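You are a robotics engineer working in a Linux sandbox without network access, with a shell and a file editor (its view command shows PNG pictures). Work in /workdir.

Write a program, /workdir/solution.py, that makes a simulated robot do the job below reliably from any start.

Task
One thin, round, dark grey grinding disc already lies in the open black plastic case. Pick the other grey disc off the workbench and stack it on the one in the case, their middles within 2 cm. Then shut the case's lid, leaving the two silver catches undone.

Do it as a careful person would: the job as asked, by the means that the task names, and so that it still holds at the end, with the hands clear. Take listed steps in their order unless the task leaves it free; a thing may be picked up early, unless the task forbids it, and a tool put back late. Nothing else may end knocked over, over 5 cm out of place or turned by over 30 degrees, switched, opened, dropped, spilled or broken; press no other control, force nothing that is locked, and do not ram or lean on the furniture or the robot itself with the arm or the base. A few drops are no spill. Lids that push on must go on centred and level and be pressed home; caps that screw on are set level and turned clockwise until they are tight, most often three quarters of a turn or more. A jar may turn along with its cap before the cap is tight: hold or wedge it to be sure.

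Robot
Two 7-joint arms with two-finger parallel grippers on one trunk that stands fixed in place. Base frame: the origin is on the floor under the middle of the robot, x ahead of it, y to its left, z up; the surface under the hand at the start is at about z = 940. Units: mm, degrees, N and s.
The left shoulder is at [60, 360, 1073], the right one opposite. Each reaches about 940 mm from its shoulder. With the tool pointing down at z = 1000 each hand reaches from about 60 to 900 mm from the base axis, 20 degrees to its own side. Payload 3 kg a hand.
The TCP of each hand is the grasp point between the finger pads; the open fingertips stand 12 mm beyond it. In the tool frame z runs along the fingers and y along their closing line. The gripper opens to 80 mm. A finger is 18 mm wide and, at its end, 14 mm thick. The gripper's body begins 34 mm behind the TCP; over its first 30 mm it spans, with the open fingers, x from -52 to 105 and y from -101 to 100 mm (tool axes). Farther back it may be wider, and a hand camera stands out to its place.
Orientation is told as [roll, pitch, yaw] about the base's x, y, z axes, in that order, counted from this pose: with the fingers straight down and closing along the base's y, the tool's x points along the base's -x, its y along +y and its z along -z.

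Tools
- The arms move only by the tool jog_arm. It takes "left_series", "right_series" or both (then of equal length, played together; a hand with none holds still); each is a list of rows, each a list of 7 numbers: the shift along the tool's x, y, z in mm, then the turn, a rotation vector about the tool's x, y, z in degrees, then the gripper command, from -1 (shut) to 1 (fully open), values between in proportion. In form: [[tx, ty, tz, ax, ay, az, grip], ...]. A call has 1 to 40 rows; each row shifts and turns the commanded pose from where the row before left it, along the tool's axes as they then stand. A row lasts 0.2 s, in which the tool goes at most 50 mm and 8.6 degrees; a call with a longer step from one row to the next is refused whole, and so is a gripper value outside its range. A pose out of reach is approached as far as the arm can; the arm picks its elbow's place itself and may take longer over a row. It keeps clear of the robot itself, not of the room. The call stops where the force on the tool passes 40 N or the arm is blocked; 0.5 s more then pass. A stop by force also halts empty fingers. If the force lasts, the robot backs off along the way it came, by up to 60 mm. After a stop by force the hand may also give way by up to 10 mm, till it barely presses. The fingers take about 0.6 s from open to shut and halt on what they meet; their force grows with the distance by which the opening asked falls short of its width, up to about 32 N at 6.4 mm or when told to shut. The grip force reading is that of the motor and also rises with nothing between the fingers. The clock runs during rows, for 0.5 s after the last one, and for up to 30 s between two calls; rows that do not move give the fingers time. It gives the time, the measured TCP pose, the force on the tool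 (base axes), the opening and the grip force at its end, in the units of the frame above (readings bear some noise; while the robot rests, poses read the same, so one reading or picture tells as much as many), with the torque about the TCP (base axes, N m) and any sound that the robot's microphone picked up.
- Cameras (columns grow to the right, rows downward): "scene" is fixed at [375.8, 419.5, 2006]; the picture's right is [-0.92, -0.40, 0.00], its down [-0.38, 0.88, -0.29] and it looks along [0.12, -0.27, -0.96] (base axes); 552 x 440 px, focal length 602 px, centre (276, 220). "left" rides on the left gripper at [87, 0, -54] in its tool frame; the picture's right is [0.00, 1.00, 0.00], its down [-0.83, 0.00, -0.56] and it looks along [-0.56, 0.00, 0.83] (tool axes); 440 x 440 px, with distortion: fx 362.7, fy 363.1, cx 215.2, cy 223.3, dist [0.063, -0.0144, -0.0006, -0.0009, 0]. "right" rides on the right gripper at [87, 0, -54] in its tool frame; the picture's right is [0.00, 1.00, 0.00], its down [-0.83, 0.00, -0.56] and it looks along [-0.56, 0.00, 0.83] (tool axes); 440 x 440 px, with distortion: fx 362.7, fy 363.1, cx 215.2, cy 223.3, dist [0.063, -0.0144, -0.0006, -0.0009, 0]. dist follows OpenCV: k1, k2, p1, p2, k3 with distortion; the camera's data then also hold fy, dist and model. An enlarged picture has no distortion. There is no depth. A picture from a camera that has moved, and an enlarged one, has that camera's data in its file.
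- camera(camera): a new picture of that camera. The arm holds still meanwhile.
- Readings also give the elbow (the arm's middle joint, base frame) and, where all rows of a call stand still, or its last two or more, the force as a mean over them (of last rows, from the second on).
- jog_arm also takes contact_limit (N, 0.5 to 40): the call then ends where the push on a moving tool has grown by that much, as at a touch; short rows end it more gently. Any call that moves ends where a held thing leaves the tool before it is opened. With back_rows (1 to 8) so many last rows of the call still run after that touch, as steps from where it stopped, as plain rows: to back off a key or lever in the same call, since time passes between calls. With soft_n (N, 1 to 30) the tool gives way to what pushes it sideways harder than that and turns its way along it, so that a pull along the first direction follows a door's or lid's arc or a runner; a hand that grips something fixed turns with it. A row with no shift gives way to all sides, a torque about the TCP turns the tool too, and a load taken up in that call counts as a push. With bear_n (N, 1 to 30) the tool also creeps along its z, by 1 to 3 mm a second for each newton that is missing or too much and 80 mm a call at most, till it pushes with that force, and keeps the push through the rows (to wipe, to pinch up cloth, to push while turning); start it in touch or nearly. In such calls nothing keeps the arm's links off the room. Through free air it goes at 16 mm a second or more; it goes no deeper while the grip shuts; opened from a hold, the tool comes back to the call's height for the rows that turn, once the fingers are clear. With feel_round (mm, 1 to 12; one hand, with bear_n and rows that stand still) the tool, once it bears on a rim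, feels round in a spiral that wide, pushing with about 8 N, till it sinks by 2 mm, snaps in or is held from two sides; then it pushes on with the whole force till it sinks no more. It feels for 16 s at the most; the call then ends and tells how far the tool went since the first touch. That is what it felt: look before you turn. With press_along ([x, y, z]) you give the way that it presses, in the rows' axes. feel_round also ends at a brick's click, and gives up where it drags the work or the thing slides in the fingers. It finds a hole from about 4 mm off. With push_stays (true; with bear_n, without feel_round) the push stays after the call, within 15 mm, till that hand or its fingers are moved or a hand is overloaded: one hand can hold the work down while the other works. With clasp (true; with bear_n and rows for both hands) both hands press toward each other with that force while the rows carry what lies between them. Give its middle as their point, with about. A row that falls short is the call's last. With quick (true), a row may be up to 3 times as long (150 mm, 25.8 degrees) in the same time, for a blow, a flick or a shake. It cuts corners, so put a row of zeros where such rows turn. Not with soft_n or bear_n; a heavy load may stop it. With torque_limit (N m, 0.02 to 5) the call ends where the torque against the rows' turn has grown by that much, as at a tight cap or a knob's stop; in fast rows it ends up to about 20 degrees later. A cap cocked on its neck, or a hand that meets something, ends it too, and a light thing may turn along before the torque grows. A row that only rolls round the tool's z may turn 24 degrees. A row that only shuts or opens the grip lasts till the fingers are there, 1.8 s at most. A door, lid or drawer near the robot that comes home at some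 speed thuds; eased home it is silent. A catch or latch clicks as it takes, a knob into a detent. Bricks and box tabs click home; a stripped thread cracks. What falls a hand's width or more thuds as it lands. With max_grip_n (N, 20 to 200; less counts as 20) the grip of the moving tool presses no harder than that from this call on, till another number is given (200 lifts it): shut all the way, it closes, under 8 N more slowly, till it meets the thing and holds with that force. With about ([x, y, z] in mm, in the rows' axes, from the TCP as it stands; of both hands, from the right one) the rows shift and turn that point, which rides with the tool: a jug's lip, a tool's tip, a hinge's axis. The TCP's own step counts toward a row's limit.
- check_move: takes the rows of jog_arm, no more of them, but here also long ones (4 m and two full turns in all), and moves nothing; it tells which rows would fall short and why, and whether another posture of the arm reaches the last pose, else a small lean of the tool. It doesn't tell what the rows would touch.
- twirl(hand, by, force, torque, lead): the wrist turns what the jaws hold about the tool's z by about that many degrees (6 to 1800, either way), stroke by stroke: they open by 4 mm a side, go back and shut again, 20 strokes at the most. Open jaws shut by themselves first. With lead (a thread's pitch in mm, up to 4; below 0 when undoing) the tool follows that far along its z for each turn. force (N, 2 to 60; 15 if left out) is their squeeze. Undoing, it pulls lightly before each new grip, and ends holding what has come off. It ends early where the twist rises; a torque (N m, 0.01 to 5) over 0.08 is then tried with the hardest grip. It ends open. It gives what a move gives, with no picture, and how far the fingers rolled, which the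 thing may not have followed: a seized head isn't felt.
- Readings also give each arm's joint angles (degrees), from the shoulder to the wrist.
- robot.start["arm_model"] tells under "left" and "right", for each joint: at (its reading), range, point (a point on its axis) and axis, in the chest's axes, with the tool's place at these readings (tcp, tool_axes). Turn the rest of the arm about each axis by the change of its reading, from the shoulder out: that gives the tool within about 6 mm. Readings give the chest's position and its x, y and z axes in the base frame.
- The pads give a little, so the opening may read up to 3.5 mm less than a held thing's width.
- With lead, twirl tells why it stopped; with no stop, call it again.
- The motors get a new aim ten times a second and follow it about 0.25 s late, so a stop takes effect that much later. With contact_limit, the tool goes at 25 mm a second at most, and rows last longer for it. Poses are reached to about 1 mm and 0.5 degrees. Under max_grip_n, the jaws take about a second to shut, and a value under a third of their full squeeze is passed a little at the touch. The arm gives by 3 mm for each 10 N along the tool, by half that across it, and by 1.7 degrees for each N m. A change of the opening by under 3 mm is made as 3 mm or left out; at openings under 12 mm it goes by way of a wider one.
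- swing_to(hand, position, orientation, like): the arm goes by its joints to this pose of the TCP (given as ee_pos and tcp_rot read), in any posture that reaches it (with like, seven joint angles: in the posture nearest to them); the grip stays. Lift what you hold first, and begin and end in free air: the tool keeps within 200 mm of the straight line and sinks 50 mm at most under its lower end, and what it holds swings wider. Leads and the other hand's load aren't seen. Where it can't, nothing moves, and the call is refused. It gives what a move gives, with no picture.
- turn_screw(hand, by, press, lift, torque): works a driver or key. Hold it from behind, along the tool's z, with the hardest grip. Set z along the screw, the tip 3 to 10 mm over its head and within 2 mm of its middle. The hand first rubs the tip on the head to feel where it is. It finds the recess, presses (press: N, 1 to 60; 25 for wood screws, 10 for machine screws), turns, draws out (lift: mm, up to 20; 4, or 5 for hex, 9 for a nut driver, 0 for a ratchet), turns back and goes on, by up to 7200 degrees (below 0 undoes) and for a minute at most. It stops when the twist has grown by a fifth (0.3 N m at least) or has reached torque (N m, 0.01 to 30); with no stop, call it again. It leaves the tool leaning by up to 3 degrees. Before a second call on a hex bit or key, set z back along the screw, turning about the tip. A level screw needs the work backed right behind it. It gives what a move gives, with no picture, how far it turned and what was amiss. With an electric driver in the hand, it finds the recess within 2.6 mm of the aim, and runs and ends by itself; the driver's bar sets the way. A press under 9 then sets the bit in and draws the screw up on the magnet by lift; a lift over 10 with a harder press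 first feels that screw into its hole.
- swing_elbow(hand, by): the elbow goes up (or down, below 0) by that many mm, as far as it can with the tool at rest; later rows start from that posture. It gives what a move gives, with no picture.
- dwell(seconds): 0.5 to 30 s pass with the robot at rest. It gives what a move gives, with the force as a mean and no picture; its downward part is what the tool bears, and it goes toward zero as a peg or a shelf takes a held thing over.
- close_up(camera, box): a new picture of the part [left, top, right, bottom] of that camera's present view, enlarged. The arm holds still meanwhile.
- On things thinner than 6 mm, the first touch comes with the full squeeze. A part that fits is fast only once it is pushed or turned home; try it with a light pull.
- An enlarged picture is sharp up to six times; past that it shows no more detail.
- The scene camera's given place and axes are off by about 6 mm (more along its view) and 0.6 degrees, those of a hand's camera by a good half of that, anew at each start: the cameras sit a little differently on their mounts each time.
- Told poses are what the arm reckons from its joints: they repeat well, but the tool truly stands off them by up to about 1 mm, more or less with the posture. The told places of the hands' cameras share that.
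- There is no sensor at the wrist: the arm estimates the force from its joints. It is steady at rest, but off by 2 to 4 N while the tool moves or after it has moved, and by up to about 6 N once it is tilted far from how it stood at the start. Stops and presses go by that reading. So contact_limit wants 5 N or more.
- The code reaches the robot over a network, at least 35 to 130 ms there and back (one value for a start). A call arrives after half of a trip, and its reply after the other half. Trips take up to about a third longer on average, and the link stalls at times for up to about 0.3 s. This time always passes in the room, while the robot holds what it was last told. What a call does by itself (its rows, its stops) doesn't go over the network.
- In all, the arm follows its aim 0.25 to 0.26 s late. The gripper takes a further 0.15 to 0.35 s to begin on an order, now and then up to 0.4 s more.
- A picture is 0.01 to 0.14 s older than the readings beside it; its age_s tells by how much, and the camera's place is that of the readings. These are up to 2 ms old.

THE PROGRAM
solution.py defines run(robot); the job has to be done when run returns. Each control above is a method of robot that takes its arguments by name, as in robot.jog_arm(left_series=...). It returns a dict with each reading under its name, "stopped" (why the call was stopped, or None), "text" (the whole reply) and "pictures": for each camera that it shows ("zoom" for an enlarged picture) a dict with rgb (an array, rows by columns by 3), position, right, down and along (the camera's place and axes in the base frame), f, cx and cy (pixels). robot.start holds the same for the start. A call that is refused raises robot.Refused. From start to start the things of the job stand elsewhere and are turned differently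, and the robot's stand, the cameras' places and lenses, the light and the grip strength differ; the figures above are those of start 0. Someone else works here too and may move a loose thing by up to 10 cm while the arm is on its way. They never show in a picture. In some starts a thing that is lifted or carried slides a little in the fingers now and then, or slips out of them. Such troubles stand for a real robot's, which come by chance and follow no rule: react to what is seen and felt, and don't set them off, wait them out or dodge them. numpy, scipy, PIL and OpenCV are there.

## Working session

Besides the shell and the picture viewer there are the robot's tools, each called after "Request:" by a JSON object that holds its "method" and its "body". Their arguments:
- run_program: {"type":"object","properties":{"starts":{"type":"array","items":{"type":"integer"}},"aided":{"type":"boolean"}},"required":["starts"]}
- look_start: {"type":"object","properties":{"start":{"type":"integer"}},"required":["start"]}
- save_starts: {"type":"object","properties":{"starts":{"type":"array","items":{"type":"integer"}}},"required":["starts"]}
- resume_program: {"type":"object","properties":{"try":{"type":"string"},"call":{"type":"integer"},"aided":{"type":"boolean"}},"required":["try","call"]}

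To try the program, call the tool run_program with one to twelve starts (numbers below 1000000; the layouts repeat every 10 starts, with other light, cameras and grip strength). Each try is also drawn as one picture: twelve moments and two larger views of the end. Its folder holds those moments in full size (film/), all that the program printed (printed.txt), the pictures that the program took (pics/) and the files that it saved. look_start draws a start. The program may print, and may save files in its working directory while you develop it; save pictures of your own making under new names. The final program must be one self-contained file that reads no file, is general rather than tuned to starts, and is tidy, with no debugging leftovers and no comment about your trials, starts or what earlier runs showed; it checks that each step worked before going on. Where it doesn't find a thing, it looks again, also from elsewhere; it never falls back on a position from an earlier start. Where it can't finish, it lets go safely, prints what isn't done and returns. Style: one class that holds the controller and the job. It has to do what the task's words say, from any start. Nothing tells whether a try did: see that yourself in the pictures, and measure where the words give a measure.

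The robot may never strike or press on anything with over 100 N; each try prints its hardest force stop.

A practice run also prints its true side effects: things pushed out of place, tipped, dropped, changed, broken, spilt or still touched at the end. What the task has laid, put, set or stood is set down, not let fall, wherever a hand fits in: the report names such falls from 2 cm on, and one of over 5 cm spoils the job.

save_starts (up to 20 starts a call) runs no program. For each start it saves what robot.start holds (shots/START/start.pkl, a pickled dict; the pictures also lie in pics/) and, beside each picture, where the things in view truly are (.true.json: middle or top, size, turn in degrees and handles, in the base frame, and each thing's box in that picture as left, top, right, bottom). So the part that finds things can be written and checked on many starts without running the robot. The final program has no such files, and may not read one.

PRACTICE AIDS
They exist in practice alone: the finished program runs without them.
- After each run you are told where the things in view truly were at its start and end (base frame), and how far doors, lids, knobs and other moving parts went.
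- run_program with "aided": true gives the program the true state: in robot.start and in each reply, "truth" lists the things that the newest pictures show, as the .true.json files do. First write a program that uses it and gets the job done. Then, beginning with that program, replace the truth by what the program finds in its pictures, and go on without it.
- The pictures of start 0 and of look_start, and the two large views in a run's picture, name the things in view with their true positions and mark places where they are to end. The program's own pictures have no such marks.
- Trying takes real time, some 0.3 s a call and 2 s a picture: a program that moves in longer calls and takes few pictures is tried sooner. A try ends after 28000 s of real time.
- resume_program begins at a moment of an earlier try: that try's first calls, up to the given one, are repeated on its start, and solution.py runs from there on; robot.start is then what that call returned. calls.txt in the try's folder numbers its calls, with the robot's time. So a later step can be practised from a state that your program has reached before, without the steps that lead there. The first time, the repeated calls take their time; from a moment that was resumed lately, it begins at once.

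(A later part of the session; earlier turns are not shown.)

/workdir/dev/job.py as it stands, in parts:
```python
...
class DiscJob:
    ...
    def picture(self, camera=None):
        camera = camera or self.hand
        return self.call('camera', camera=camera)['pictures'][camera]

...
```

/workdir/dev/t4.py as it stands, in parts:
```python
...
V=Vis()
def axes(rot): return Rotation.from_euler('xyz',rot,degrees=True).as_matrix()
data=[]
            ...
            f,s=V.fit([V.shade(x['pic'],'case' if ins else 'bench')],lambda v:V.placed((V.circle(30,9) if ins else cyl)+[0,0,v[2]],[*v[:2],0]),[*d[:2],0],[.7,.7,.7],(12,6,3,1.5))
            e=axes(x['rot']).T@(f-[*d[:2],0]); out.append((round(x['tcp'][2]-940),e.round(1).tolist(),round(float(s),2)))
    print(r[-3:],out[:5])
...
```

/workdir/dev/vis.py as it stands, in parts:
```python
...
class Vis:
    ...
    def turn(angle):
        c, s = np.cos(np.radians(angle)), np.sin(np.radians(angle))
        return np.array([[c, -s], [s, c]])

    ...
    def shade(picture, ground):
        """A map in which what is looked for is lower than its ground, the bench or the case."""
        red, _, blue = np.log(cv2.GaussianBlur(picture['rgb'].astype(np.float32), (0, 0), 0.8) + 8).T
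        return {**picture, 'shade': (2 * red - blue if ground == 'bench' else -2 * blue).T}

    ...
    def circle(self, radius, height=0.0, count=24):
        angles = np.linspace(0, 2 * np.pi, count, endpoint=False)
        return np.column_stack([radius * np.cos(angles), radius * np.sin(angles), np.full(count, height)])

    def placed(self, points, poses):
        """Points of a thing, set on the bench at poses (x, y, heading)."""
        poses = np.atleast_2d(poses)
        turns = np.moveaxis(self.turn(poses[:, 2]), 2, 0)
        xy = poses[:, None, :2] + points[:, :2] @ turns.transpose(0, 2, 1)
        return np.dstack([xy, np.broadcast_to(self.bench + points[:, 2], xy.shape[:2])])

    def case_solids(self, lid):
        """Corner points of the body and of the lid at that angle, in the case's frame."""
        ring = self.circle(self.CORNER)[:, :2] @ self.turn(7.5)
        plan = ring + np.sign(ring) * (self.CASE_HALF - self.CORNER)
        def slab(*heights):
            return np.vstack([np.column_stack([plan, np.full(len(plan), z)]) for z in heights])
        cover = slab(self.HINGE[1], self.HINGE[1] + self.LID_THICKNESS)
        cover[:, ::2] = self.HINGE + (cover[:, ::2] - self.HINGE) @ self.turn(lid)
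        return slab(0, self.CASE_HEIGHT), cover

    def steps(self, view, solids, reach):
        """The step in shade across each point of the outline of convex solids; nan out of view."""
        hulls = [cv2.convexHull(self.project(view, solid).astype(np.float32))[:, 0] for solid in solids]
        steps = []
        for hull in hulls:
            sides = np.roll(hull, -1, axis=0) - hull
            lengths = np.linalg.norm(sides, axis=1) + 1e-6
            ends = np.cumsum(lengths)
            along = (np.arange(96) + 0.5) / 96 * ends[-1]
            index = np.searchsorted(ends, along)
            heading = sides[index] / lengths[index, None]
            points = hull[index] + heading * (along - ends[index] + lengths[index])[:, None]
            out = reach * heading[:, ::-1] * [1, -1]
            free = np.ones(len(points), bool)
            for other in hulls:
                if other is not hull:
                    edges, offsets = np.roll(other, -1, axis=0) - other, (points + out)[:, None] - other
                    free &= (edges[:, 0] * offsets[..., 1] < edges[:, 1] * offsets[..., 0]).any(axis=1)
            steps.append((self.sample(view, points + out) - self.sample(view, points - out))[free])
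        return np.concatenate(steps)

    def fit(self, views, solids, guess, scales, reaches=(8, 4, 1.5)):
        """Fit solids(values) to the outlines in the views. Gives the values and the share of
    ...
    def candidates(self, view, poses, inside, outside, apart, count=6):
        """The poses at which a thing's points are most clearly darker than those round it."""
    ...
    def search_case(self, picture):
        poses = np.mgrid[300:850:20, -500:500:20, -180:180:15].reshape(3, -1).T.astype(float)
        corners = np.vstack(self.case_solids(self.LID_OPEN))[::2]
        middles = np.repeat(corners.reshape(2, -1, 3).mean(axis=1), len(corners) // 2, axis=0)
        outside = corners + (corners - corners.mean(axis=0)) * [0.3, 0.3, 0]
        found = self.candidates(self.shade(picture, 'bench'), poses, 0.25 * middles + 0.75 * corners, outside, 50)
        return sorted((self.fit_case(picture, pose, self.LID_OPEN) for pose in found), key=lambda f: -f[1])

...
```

View /workdir/v.png

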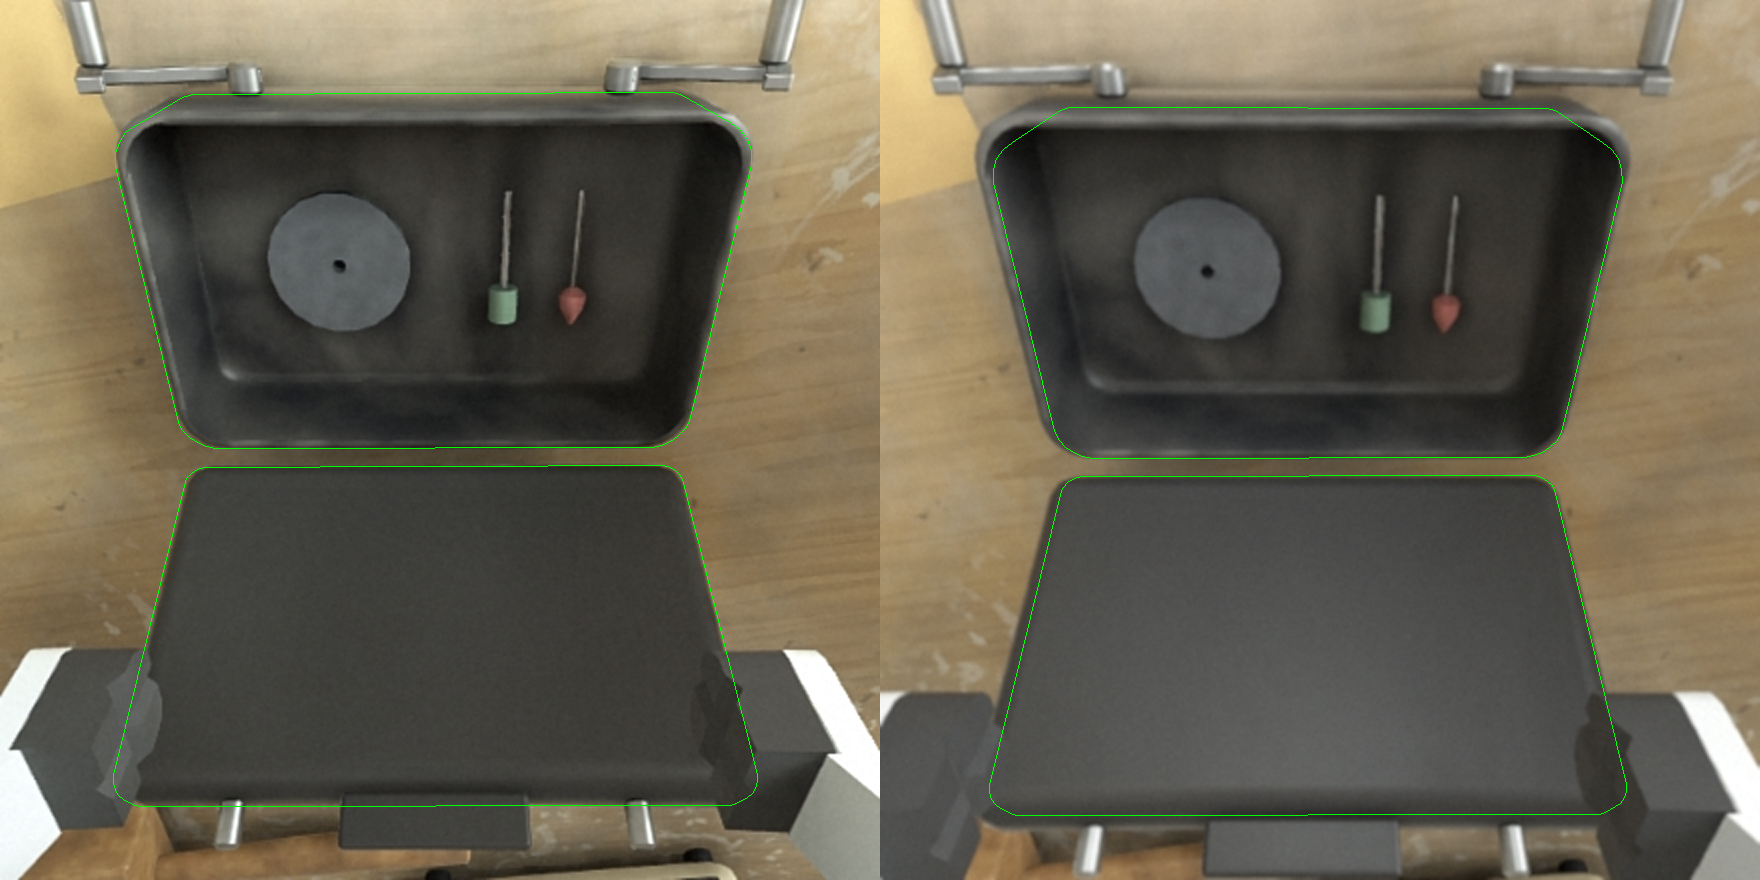

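```bash
cd /workdir; python - <<'E'
s=open('dev/t4.py').read()
s=s.replace("def axes(rot): return Rotation.from_euler('xyz',rot,degrees=True).as_matrix()","""def axes(p):
    y=np.array(p['right']); z=-(0.8273*np.array(p['along'])-0.5618*np.array(p['down'])); return np.column_stack([np.cross(y,z),y,z])""")
s=s.replace("axes(x['rot'])","axes(x['pic'])").replace("round(x['tcp'][2]-940)","round(x['pic']['position'][2]-54-940)")
open('dev/t4.py','w').write(s)
E
python dev/t4.py
```

```text
rt9 [(248, [-3.0, -1.3, 6.3], 1.0), (114, [-2.7, -0.7, 3.9], 1.0), (36, [-2.1, -0.3, 3.2], 1.0), (10, [-2.7, -0.1, 3.3], 0.84), (113, [-2.8, -0.0, 3.5], 0.95)]
100 [(248, [2.7, 0.4, -4.4], 1.0), (113, [3.6, -0.4, -6.0], 1.0), (106, [3.5, -0.6, -5.7], 1.0), (113, [3.6, -0.3, -6.0], 1.0), (114, [3.2, -0.4, -5.7], 1.0)]
101 [(248, [3.5, -3.6, -3.7], 1.0), (114, [3.0, -2.7, -5.6], 1.0), (37, [3.6, -2.5, -6.1], 1.0), (11, [3.8, -2.9, -6.2], 0.83), (113, [4.3, -3.7, -5.6], 0.95)]
102 [(247, [-7.2, 0.2, -2.6], 1.0), (112, [-7.1, -0.6, -3.8], 1.0), (35, [-7.4, -0.3, -3.9], 0.48), (112, [-7.7, -0.2, -2.8], 0.59), (111, [-7.8, 0.2, -3.2], 0.98)]
103 [(248, [1.3, 0.1, 4.2], 1.0), (113, [1.9, -0.5, 2.1], 1.0), (36, [1.9, -0.7, 2.0], 1.0), (11, [1.5, -0.4, 1.8], 0.82), (113, [1.9, -0.2, 1.5], 1.0)]
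104 [(248, [2.3, 3.1, -3.8], 1.0), (114, [1.0, 4.3, -4.6], 0.99), (113, [3.3, 2.5, -5.0], 1.0), (37, [3.0, 2.4, -4.8], 1.0), (11, [3.8, 2.7, -4.5], 0.84)]
105 [(248, [1.4, -2.5, -1.8], 1.0), (113, [2.2, -3.1, -1.3], 1.0), (36, [2.5, -2.2, -1.8], 1.0), (12, [3.0, -2.5, -2.1], 0.81), (115, [1.8, -2.8, -1.5], 1.0)]
106 [(248, [2.0, -1.1, -5.3], 1.0), (114, [3.4, -1.6, -5.6], 1.0), (37, [2.9, -1.9, -5.9], 0.75), (114, [2.7, -1.4, -5.7], 1.0), (36, [3.2, -1.9, -6.1], 1.0)]
107 [(248, [-0.8, -4.8, -0.1], 1.0), (114, [-0.0, -4.4, -0.9], 1.0), (37, [0.7, -3.2, -1.9], 0.82), (112, [0.3, -3.8, -1.8], 1.0), (113, [-0.3, -3.5, -1.4], 1.0)]
108 [(248, [27.7, -7.8, -95.9], 0.38), (113, [-5.8, -3.3, -0.1], 1.0), (36, [-5.3, -2.5, -0.2], 1.0), (11, [-4.9, -2.3, -0.2], 0.83), (114, [-6.4, -2.6, 0.7], 1.0)]
110 [(248, [-0.7, 1.2, 0.9], 1.0), (113, [0.5, 0.3, -0.8], 1.0), (102, [0.8, 0.2, -0.8], 1.0), (113, [0.8, 0.1, -0.7], 1.0), (113, [0.6, 0.1, -0.8], 1.0)]
[ 60.9 102.5  11.8  63.3   5.6  20.9   0.6] -0.544 [0.81 0.79 0.8  0.75 0.73 0.82 0.95 0.8  0.86 0.84 0.86 0.86 0.78 0.82
 0.84 0.82 0.72 0.88 0.93 0.81 0.92 0.82 0.67 0.83]
[ 60.6 102.4  11.2  62.8   5.1  21.3   0.6] -0.464 [0.84 0.78 0.8  0.79 0.73 0.81 0.94 0.79 0.85 0.88 0.86 0.88 0.79 0.84
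 0.83 0.85 0.72 0.86 0.94 0.81 0.92 0.89 0.69 0.82]
[ 60.4 102.2  10.9  62.5   4.6  21.6   0.4] -0.429 [0.83 0.78 0.81 0.83 0.72 0.82 0.95 0.8  0.84 0.88 0.86 0.86 0.8  0.86
 0.83 0.84 0.72 0.86 0.93 0.82 0.92 0.87 0.72 0.8 ]
[[1.2, -0.2, -0.6], [0.3, 1.9, -0.7], [-1.8, 0.9, -0.2], [1.2, 0.1, -0.4], [0.7, 1.7, -0.6], [0.7, 1.4, -0.7], [-0.2, 2.0, -0.6], [-1.2, 1.8, -0.5], [-0.5, 2.2, -0.8], [-0.2, 0.3, -0.7], [-0.2, -0.5, -0.3], [-0.9, -0.6, 0.2], [-2.0, 0.8, -0.3]]
```

View /workdir/v.png

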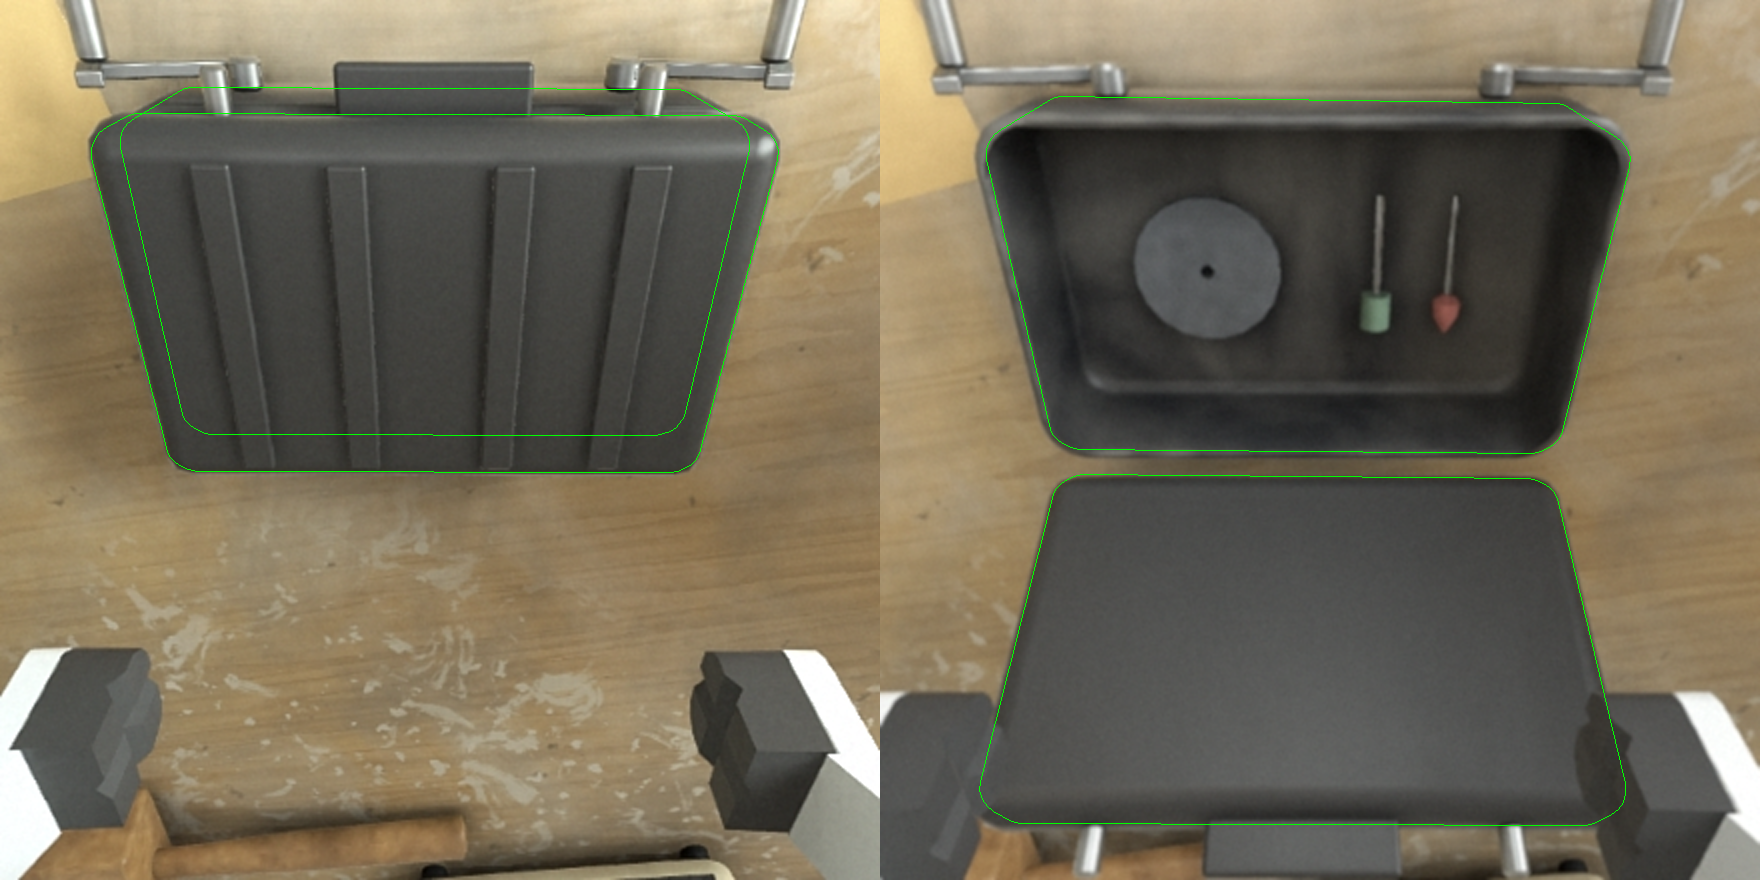

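```bash
cd /workdir; python - <<'E'
s=open('dev/vis.py').read()
a=s.index("    def case_solids"); b=s.index("    def steps")
s=s[:a]+'''    def case_solids(self, lid):
        """Corner points of the body and of the lid at that angle, in the case's frame."""
        def slab(half, *heights):
            ring = self.circle(11)[:, :2] @ self.turn(7.5)
            plan = ring + np.sign(ring) * (np.array(half) - 11)
            return np.vstack([np.column_stack([plan, np.full(len(plan), z)]) for z in heights])

        cover = slab((63, 103), self.HINGE[1] + 5, self.HINGE[1] + 22)
        cover[:, ::2] = self.HINGE + (cover[:, ::2] - self.HINGE) @ self.turn(lid)
        return slab((61, 103), 0, self.CASE_HEIGHT), cover

'''+s[b:]
s=s.replace("outside, 50)","outside, 50, 10)").replace("-180:180:15","-175:180:15")
s+='''
    def discs_in_case(self, picture, case):
        view = self.shade(picture, 'case')
        spots = np.mgrid[-33:34:3, -72:73:3].reshape(2, -1).T @ self.turn(case[2]).T + case[:2]
        poses = np.column_stack([spots, np.zeros(len(spots))])
        inside = np.vstack([self.circle(24, 9, 12), self.circle(12, 9, 6)])
        size = picture['f'] / np.linalg.norm(np.array(picture['position']) - [*case[:2], self.bench])
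        fits = [self.fit([view], lambda xy: self.placed(self.circle(30, 9), [*xy, 0]), pose[:2], [1 / size] * 2, (max(2.5, 3 * size), 1.5))
                for pose in self.candidates(view, poses, inside, self.circle(36, 9, 16), 20, 2)]
        return sorted(fits, key=lambda f: -f[1])
'''
open('dev/vis.py','w').write(s)
E
cat > dev/t1.py <<'E'
import sys,pickle,json,glob,time; sys.path.insert(0,'dev')
from vis import *
V=Vis(); L=[]
for i in range(20):
    s=pickle.load(open(f'shots/{i}/start.pkl','rb')); tr=sum([json.load(open(f))['things'] for f in glob.glob(f'shots/{i}/pics/*.true.json')],[])
    L.append((i,s['pictures']['scene'],tr))
for r in sorted(glob.glob('runs/012_*')):
    sh=pickle.load(open(r+'/shots.pkl','rb')); tr=[t for x in sh for t in x['truth']]
    L.append((r[-3:],sh[0]['pic'],tr)); L.append((r[-3:]+'h',sh[1]['pic'],tr))
for i,p,tr in L:
    c=[t for t in tr if t['name']=='bit case'][0]; c=np.array([*c['centre'][:2],c['yaw']+90])
    F=V.search_case(p); o=[]
    for f in F[:4]:
        D=V.discs_in_case(p,f[0]); o.append('%s %.2f d%.2f'%((f[0]-c).round().astype(int).tolist(),f[1],D[0][1] if D else 0))
    print(i,' | '.join(o))
E
python dev/t1.py
```

```text
0 [11, 1, 0] 0.89 d1.00 | [11, 1, 0] 0.89 d1.00 | [59, -9, 174] 0.59 d1.00 | [49, -42, 97] 0.48 d1.00
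1 [1, -11, 0] 0.65 d1.00 | [57, -19, -180] 0.48 d0.56 | [57, -19, 180] 0.48 d0.56 | [27, -59, 90] 0.38 d1.00
2 [1, 3, 0] 0.87 d1.00 | [1, 3, 0] 0.87 d1.00 | [1, 3, 0] 0.86 d1.00 | [51, -7, 180] 0.58 d0.00
3 [10, -3, 0] 0.76 d1.00 | [44, -52, 88] 0.39 d1.00 | [99, -20, 179] 0.38 d0.32 | [100, -20, -181] 0.37 d0.32
4 [4, -2, 0] 0.86 d1.00 | [61, -13, 180] 0.57 d0.00 | [114, -21, 180] 0.48 d0.00 | [114, -21, 180] 0.47 d0.00
5 [9, 8, -1] 0.92 d1.00 | [9, 8, -1] 0.92 d1.00 | [10, 7, -181] 0.57 d1.00 | [32, 11, 191] 0.54 d1.00
6 [3, -5, 0] 0.92 d1.00 | [52, -15, 180] 0.60 d0.47 | [52, -14, -180] 0.59 d0.47 | [120, -22, 181] 0.49 d0.28
7 [-6, -3, 1] 0.73 d1.00 | [-6, -3, 1] 0.73 d1.00 | [28, -53, 92] 0.48 d1.00 | [66, -16, -180] 0.37 d0.00
8 [8, 8, 0] 0.83 d1.00 | [8, 8, 0] 0.83 d1.00 | [42, -38, 92] 0.38 d1.00 | [61, 37, -95] 0.36 d0.43
9 [0, -13, 0] 0.79 d1.00 | [54, -26, 172] 0.61 d0.00 | [53, -27, -188] 0.59 d0.00 | [35, -31, 89] 0.53 d1.00
10 [3, -6, 0] 0.84 d1.00 | [55, -18, 172] 0.57 d0.00 | [39, -30, 90] 0.42 d1.00 | [38, -56, 96] 0.40 d1.00
11 [1, -3, 1] 0.73 d1.00 | [1, -3, 1] 0.73 d1.00 | [38, -42, 91] 0.51 d1.00 | [40, -31, 91] 0.45 d1.00
12 [13, 1, 0] 0.71 d1.00 | [127, -49, 150] 0.44 d0.00 | [-67, -617, 90] 0.40 d0.62 | [168, -54, 180] 0.37 d0.00
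13 [1, 8, 0] 0.91 d1.00 | [1, 8, 0] 0.90 d1.00 | [39, 2, 180] 0.61 d1.00 | [1, 8, -180] 0.54 d1.00
14 [-5, 18, -1] 0.79 d0.79 | [53, 7, 181] 0.52 d0.00 | [30, -26, 93] 0.47 d0.79 | [43, 43, -94] 0.40 d0.46
15 [0, 8, 0] 0.72 d1.00 | [36, -40, 93] 0.49 d1.00 | [50, 42, -89] 0.35 d0.53 | [50, 42, -89] 0.35 d0.52
16 [5, 0, 0] 0.82 d1.00 | [56, -10, 180] 0.57 d0.00 | [118, -20, 181] 0.47 d0.00 | [118, -20, -179] 0.47 d0.00
17 [8, -6, -1] 0.83 d1.00 | [104, -25, 178] 0.47 d0.23 | [70, -18, 179] 0.40 d0.00 | [70, -18, -181] 0.40 d0.00
18 [-1, 1, -1] 0.85 d1.00 | [46, -7, 179] 0.63 d0.51 | [46, -7, -181] 0.62 d0.51 | [40, -45, 97] 0.54 d1.00
19 [9, -13, 0] 0.72 d1.00 | [9, -13, 1] 0.72 d1.00 | [48, -26, 89] 0.63 d1.00 | [48, -26, 89] 0.63 d1.00
100 [8, -13, 0] 0.73 d1.00 | [8, -13, 0] 0.73 d1.00 | [43, -59, 92] 0.54 d1.00 | [43, -59, 93] 0.54 d1.00
100h [171, -25, 180] 0.27 d0.00 | [236, -1, 191] 0.22 d0.00 | [48, -11, 176] 0.22 d0.00 | [37, -6, 5] 0.21 d1.00
101 [4, 1, 0] 0.94 d1.00 | [134, -13, -180] 0.61 d0.00 | [134, -13, 180] 0.61 d0.00 | [34, -48, 95] 0.34 d1.00
101h [2, -5, 0] 0.56 d1.00 | [171, -37, 180] 0.26 d0.00 | [236, -7, 191] 0.25 d0.00 | [-39, 2, 1] 0.18 d1.00
102 [-7, 8, -1] 0.84 d1.00 | [56, -3, 179] 0.61 d0.52 | [29, -42, 92] 0.54 d1.00 | [89, -10, -181] 0.53 d0.28
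102h [-3, 5, 10] 0.31 d1.00 | [223, -5, 180] 0.28 d0.00 | [163, -18, 180] 0.27 d0.00 | [210, 19, -151] 0.18 d0.00
103 [-7, 12, 0] 0.86 d1.00 | [36, -32, 97] 0.47 d1.00 | [149, -36, 180] 0.37 d0.00 | [100, -19, 165] 0.35 d0.29
103h [180, -11, 179] 0.30 d0.00 | [221, 15, -153] 0.23 d0.00 | [201, -83, 153] 0.21 d0.00 | [44, -6, 7] 0.18 d0.49
104 [-2, -5, 0] 0.76 d0.95 | [71, -24, 161] 0.42 d0.00 | [34, -48, 96] 0.35 d0.95 | [-104, 117, -152] 0.33 d0.58
104h [1, 3, 0] 0.60 d1.00 | [172, -24, 180] 0.28 d0.00 | [232, -103, 153] 0.20 d0.00 | [273, 18, 188] 0.19 d0.00
105 [-2, -7, 0] 0.83 d1.00 | [32, -55, 90] 0.53 d1.00 | [32, -55, 90] 0.53 d1.00 | [46, 24, -90] 0.45 d0.66
105h [-1, -3, 0] 0.74 d1.00 | [174, -12, 180] 0.30 d0.00 | [240, 0, 188] 0.25 d0.00 | [288, 24, -154] 0.23 d0.00
106 [0, 2, 0] 0.73 d1.00 | [38, -39, 92] 0.51 d1.00 | [50, 35, -90] 0.43 d0.67 | [50, 35, -90] 0.43 d0.67
106h [170, -30, 180] 0.27 d0.00 | [235, -2, 192] 0.22 d0.00 | [230, -110, 152] 0.21 d0.00 | [241, 13, -161] 0.21 d0.00
107 [8, -2, -1] 0.95 d1.00 | [8, -2, -1] 0.95 d1.00 | [55, -13, 180] 0.58 d0.53 | [55, -13, -180] 0.58 d0.53
107h [-2, -5, 0] 0.83 d1.00 | [47, -14, 180] 0.33 d0.38 | [171, -26, 180] 0.28 d0.00 | [-41, 2, 0] 0.24 d0.39
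108 [-3, 5, 0] 0.92 d1.00 | [48, -3, 180] 0.63 d0.58 | [48, -3, -180] 0.63 d0.58 | [111, -14, 181] 0.56 d0.28
108h [167, -14, 180] 0.29 d0.00 | [20, -7, 4] 0.23 d1.00 | [259, -20, 178] 0.23 d0.00 | [218, 8, -154] 0.21 d0.00
110 [7, 1, 0] 0.81 d1.00 | [45, -43, 93] 0.39 d1.00 | [45, -43, 93] 0.39 d1.00 | [67, -13, 176] 0.38 d0.00
110h [172, -24, 179] 0.26 d0.00 | [46, -6, -175] 0.25 d0.36 | [217, 17, -152] 0.24 d0.00 | [-38, 7, -1] 0.23 d1.00
```

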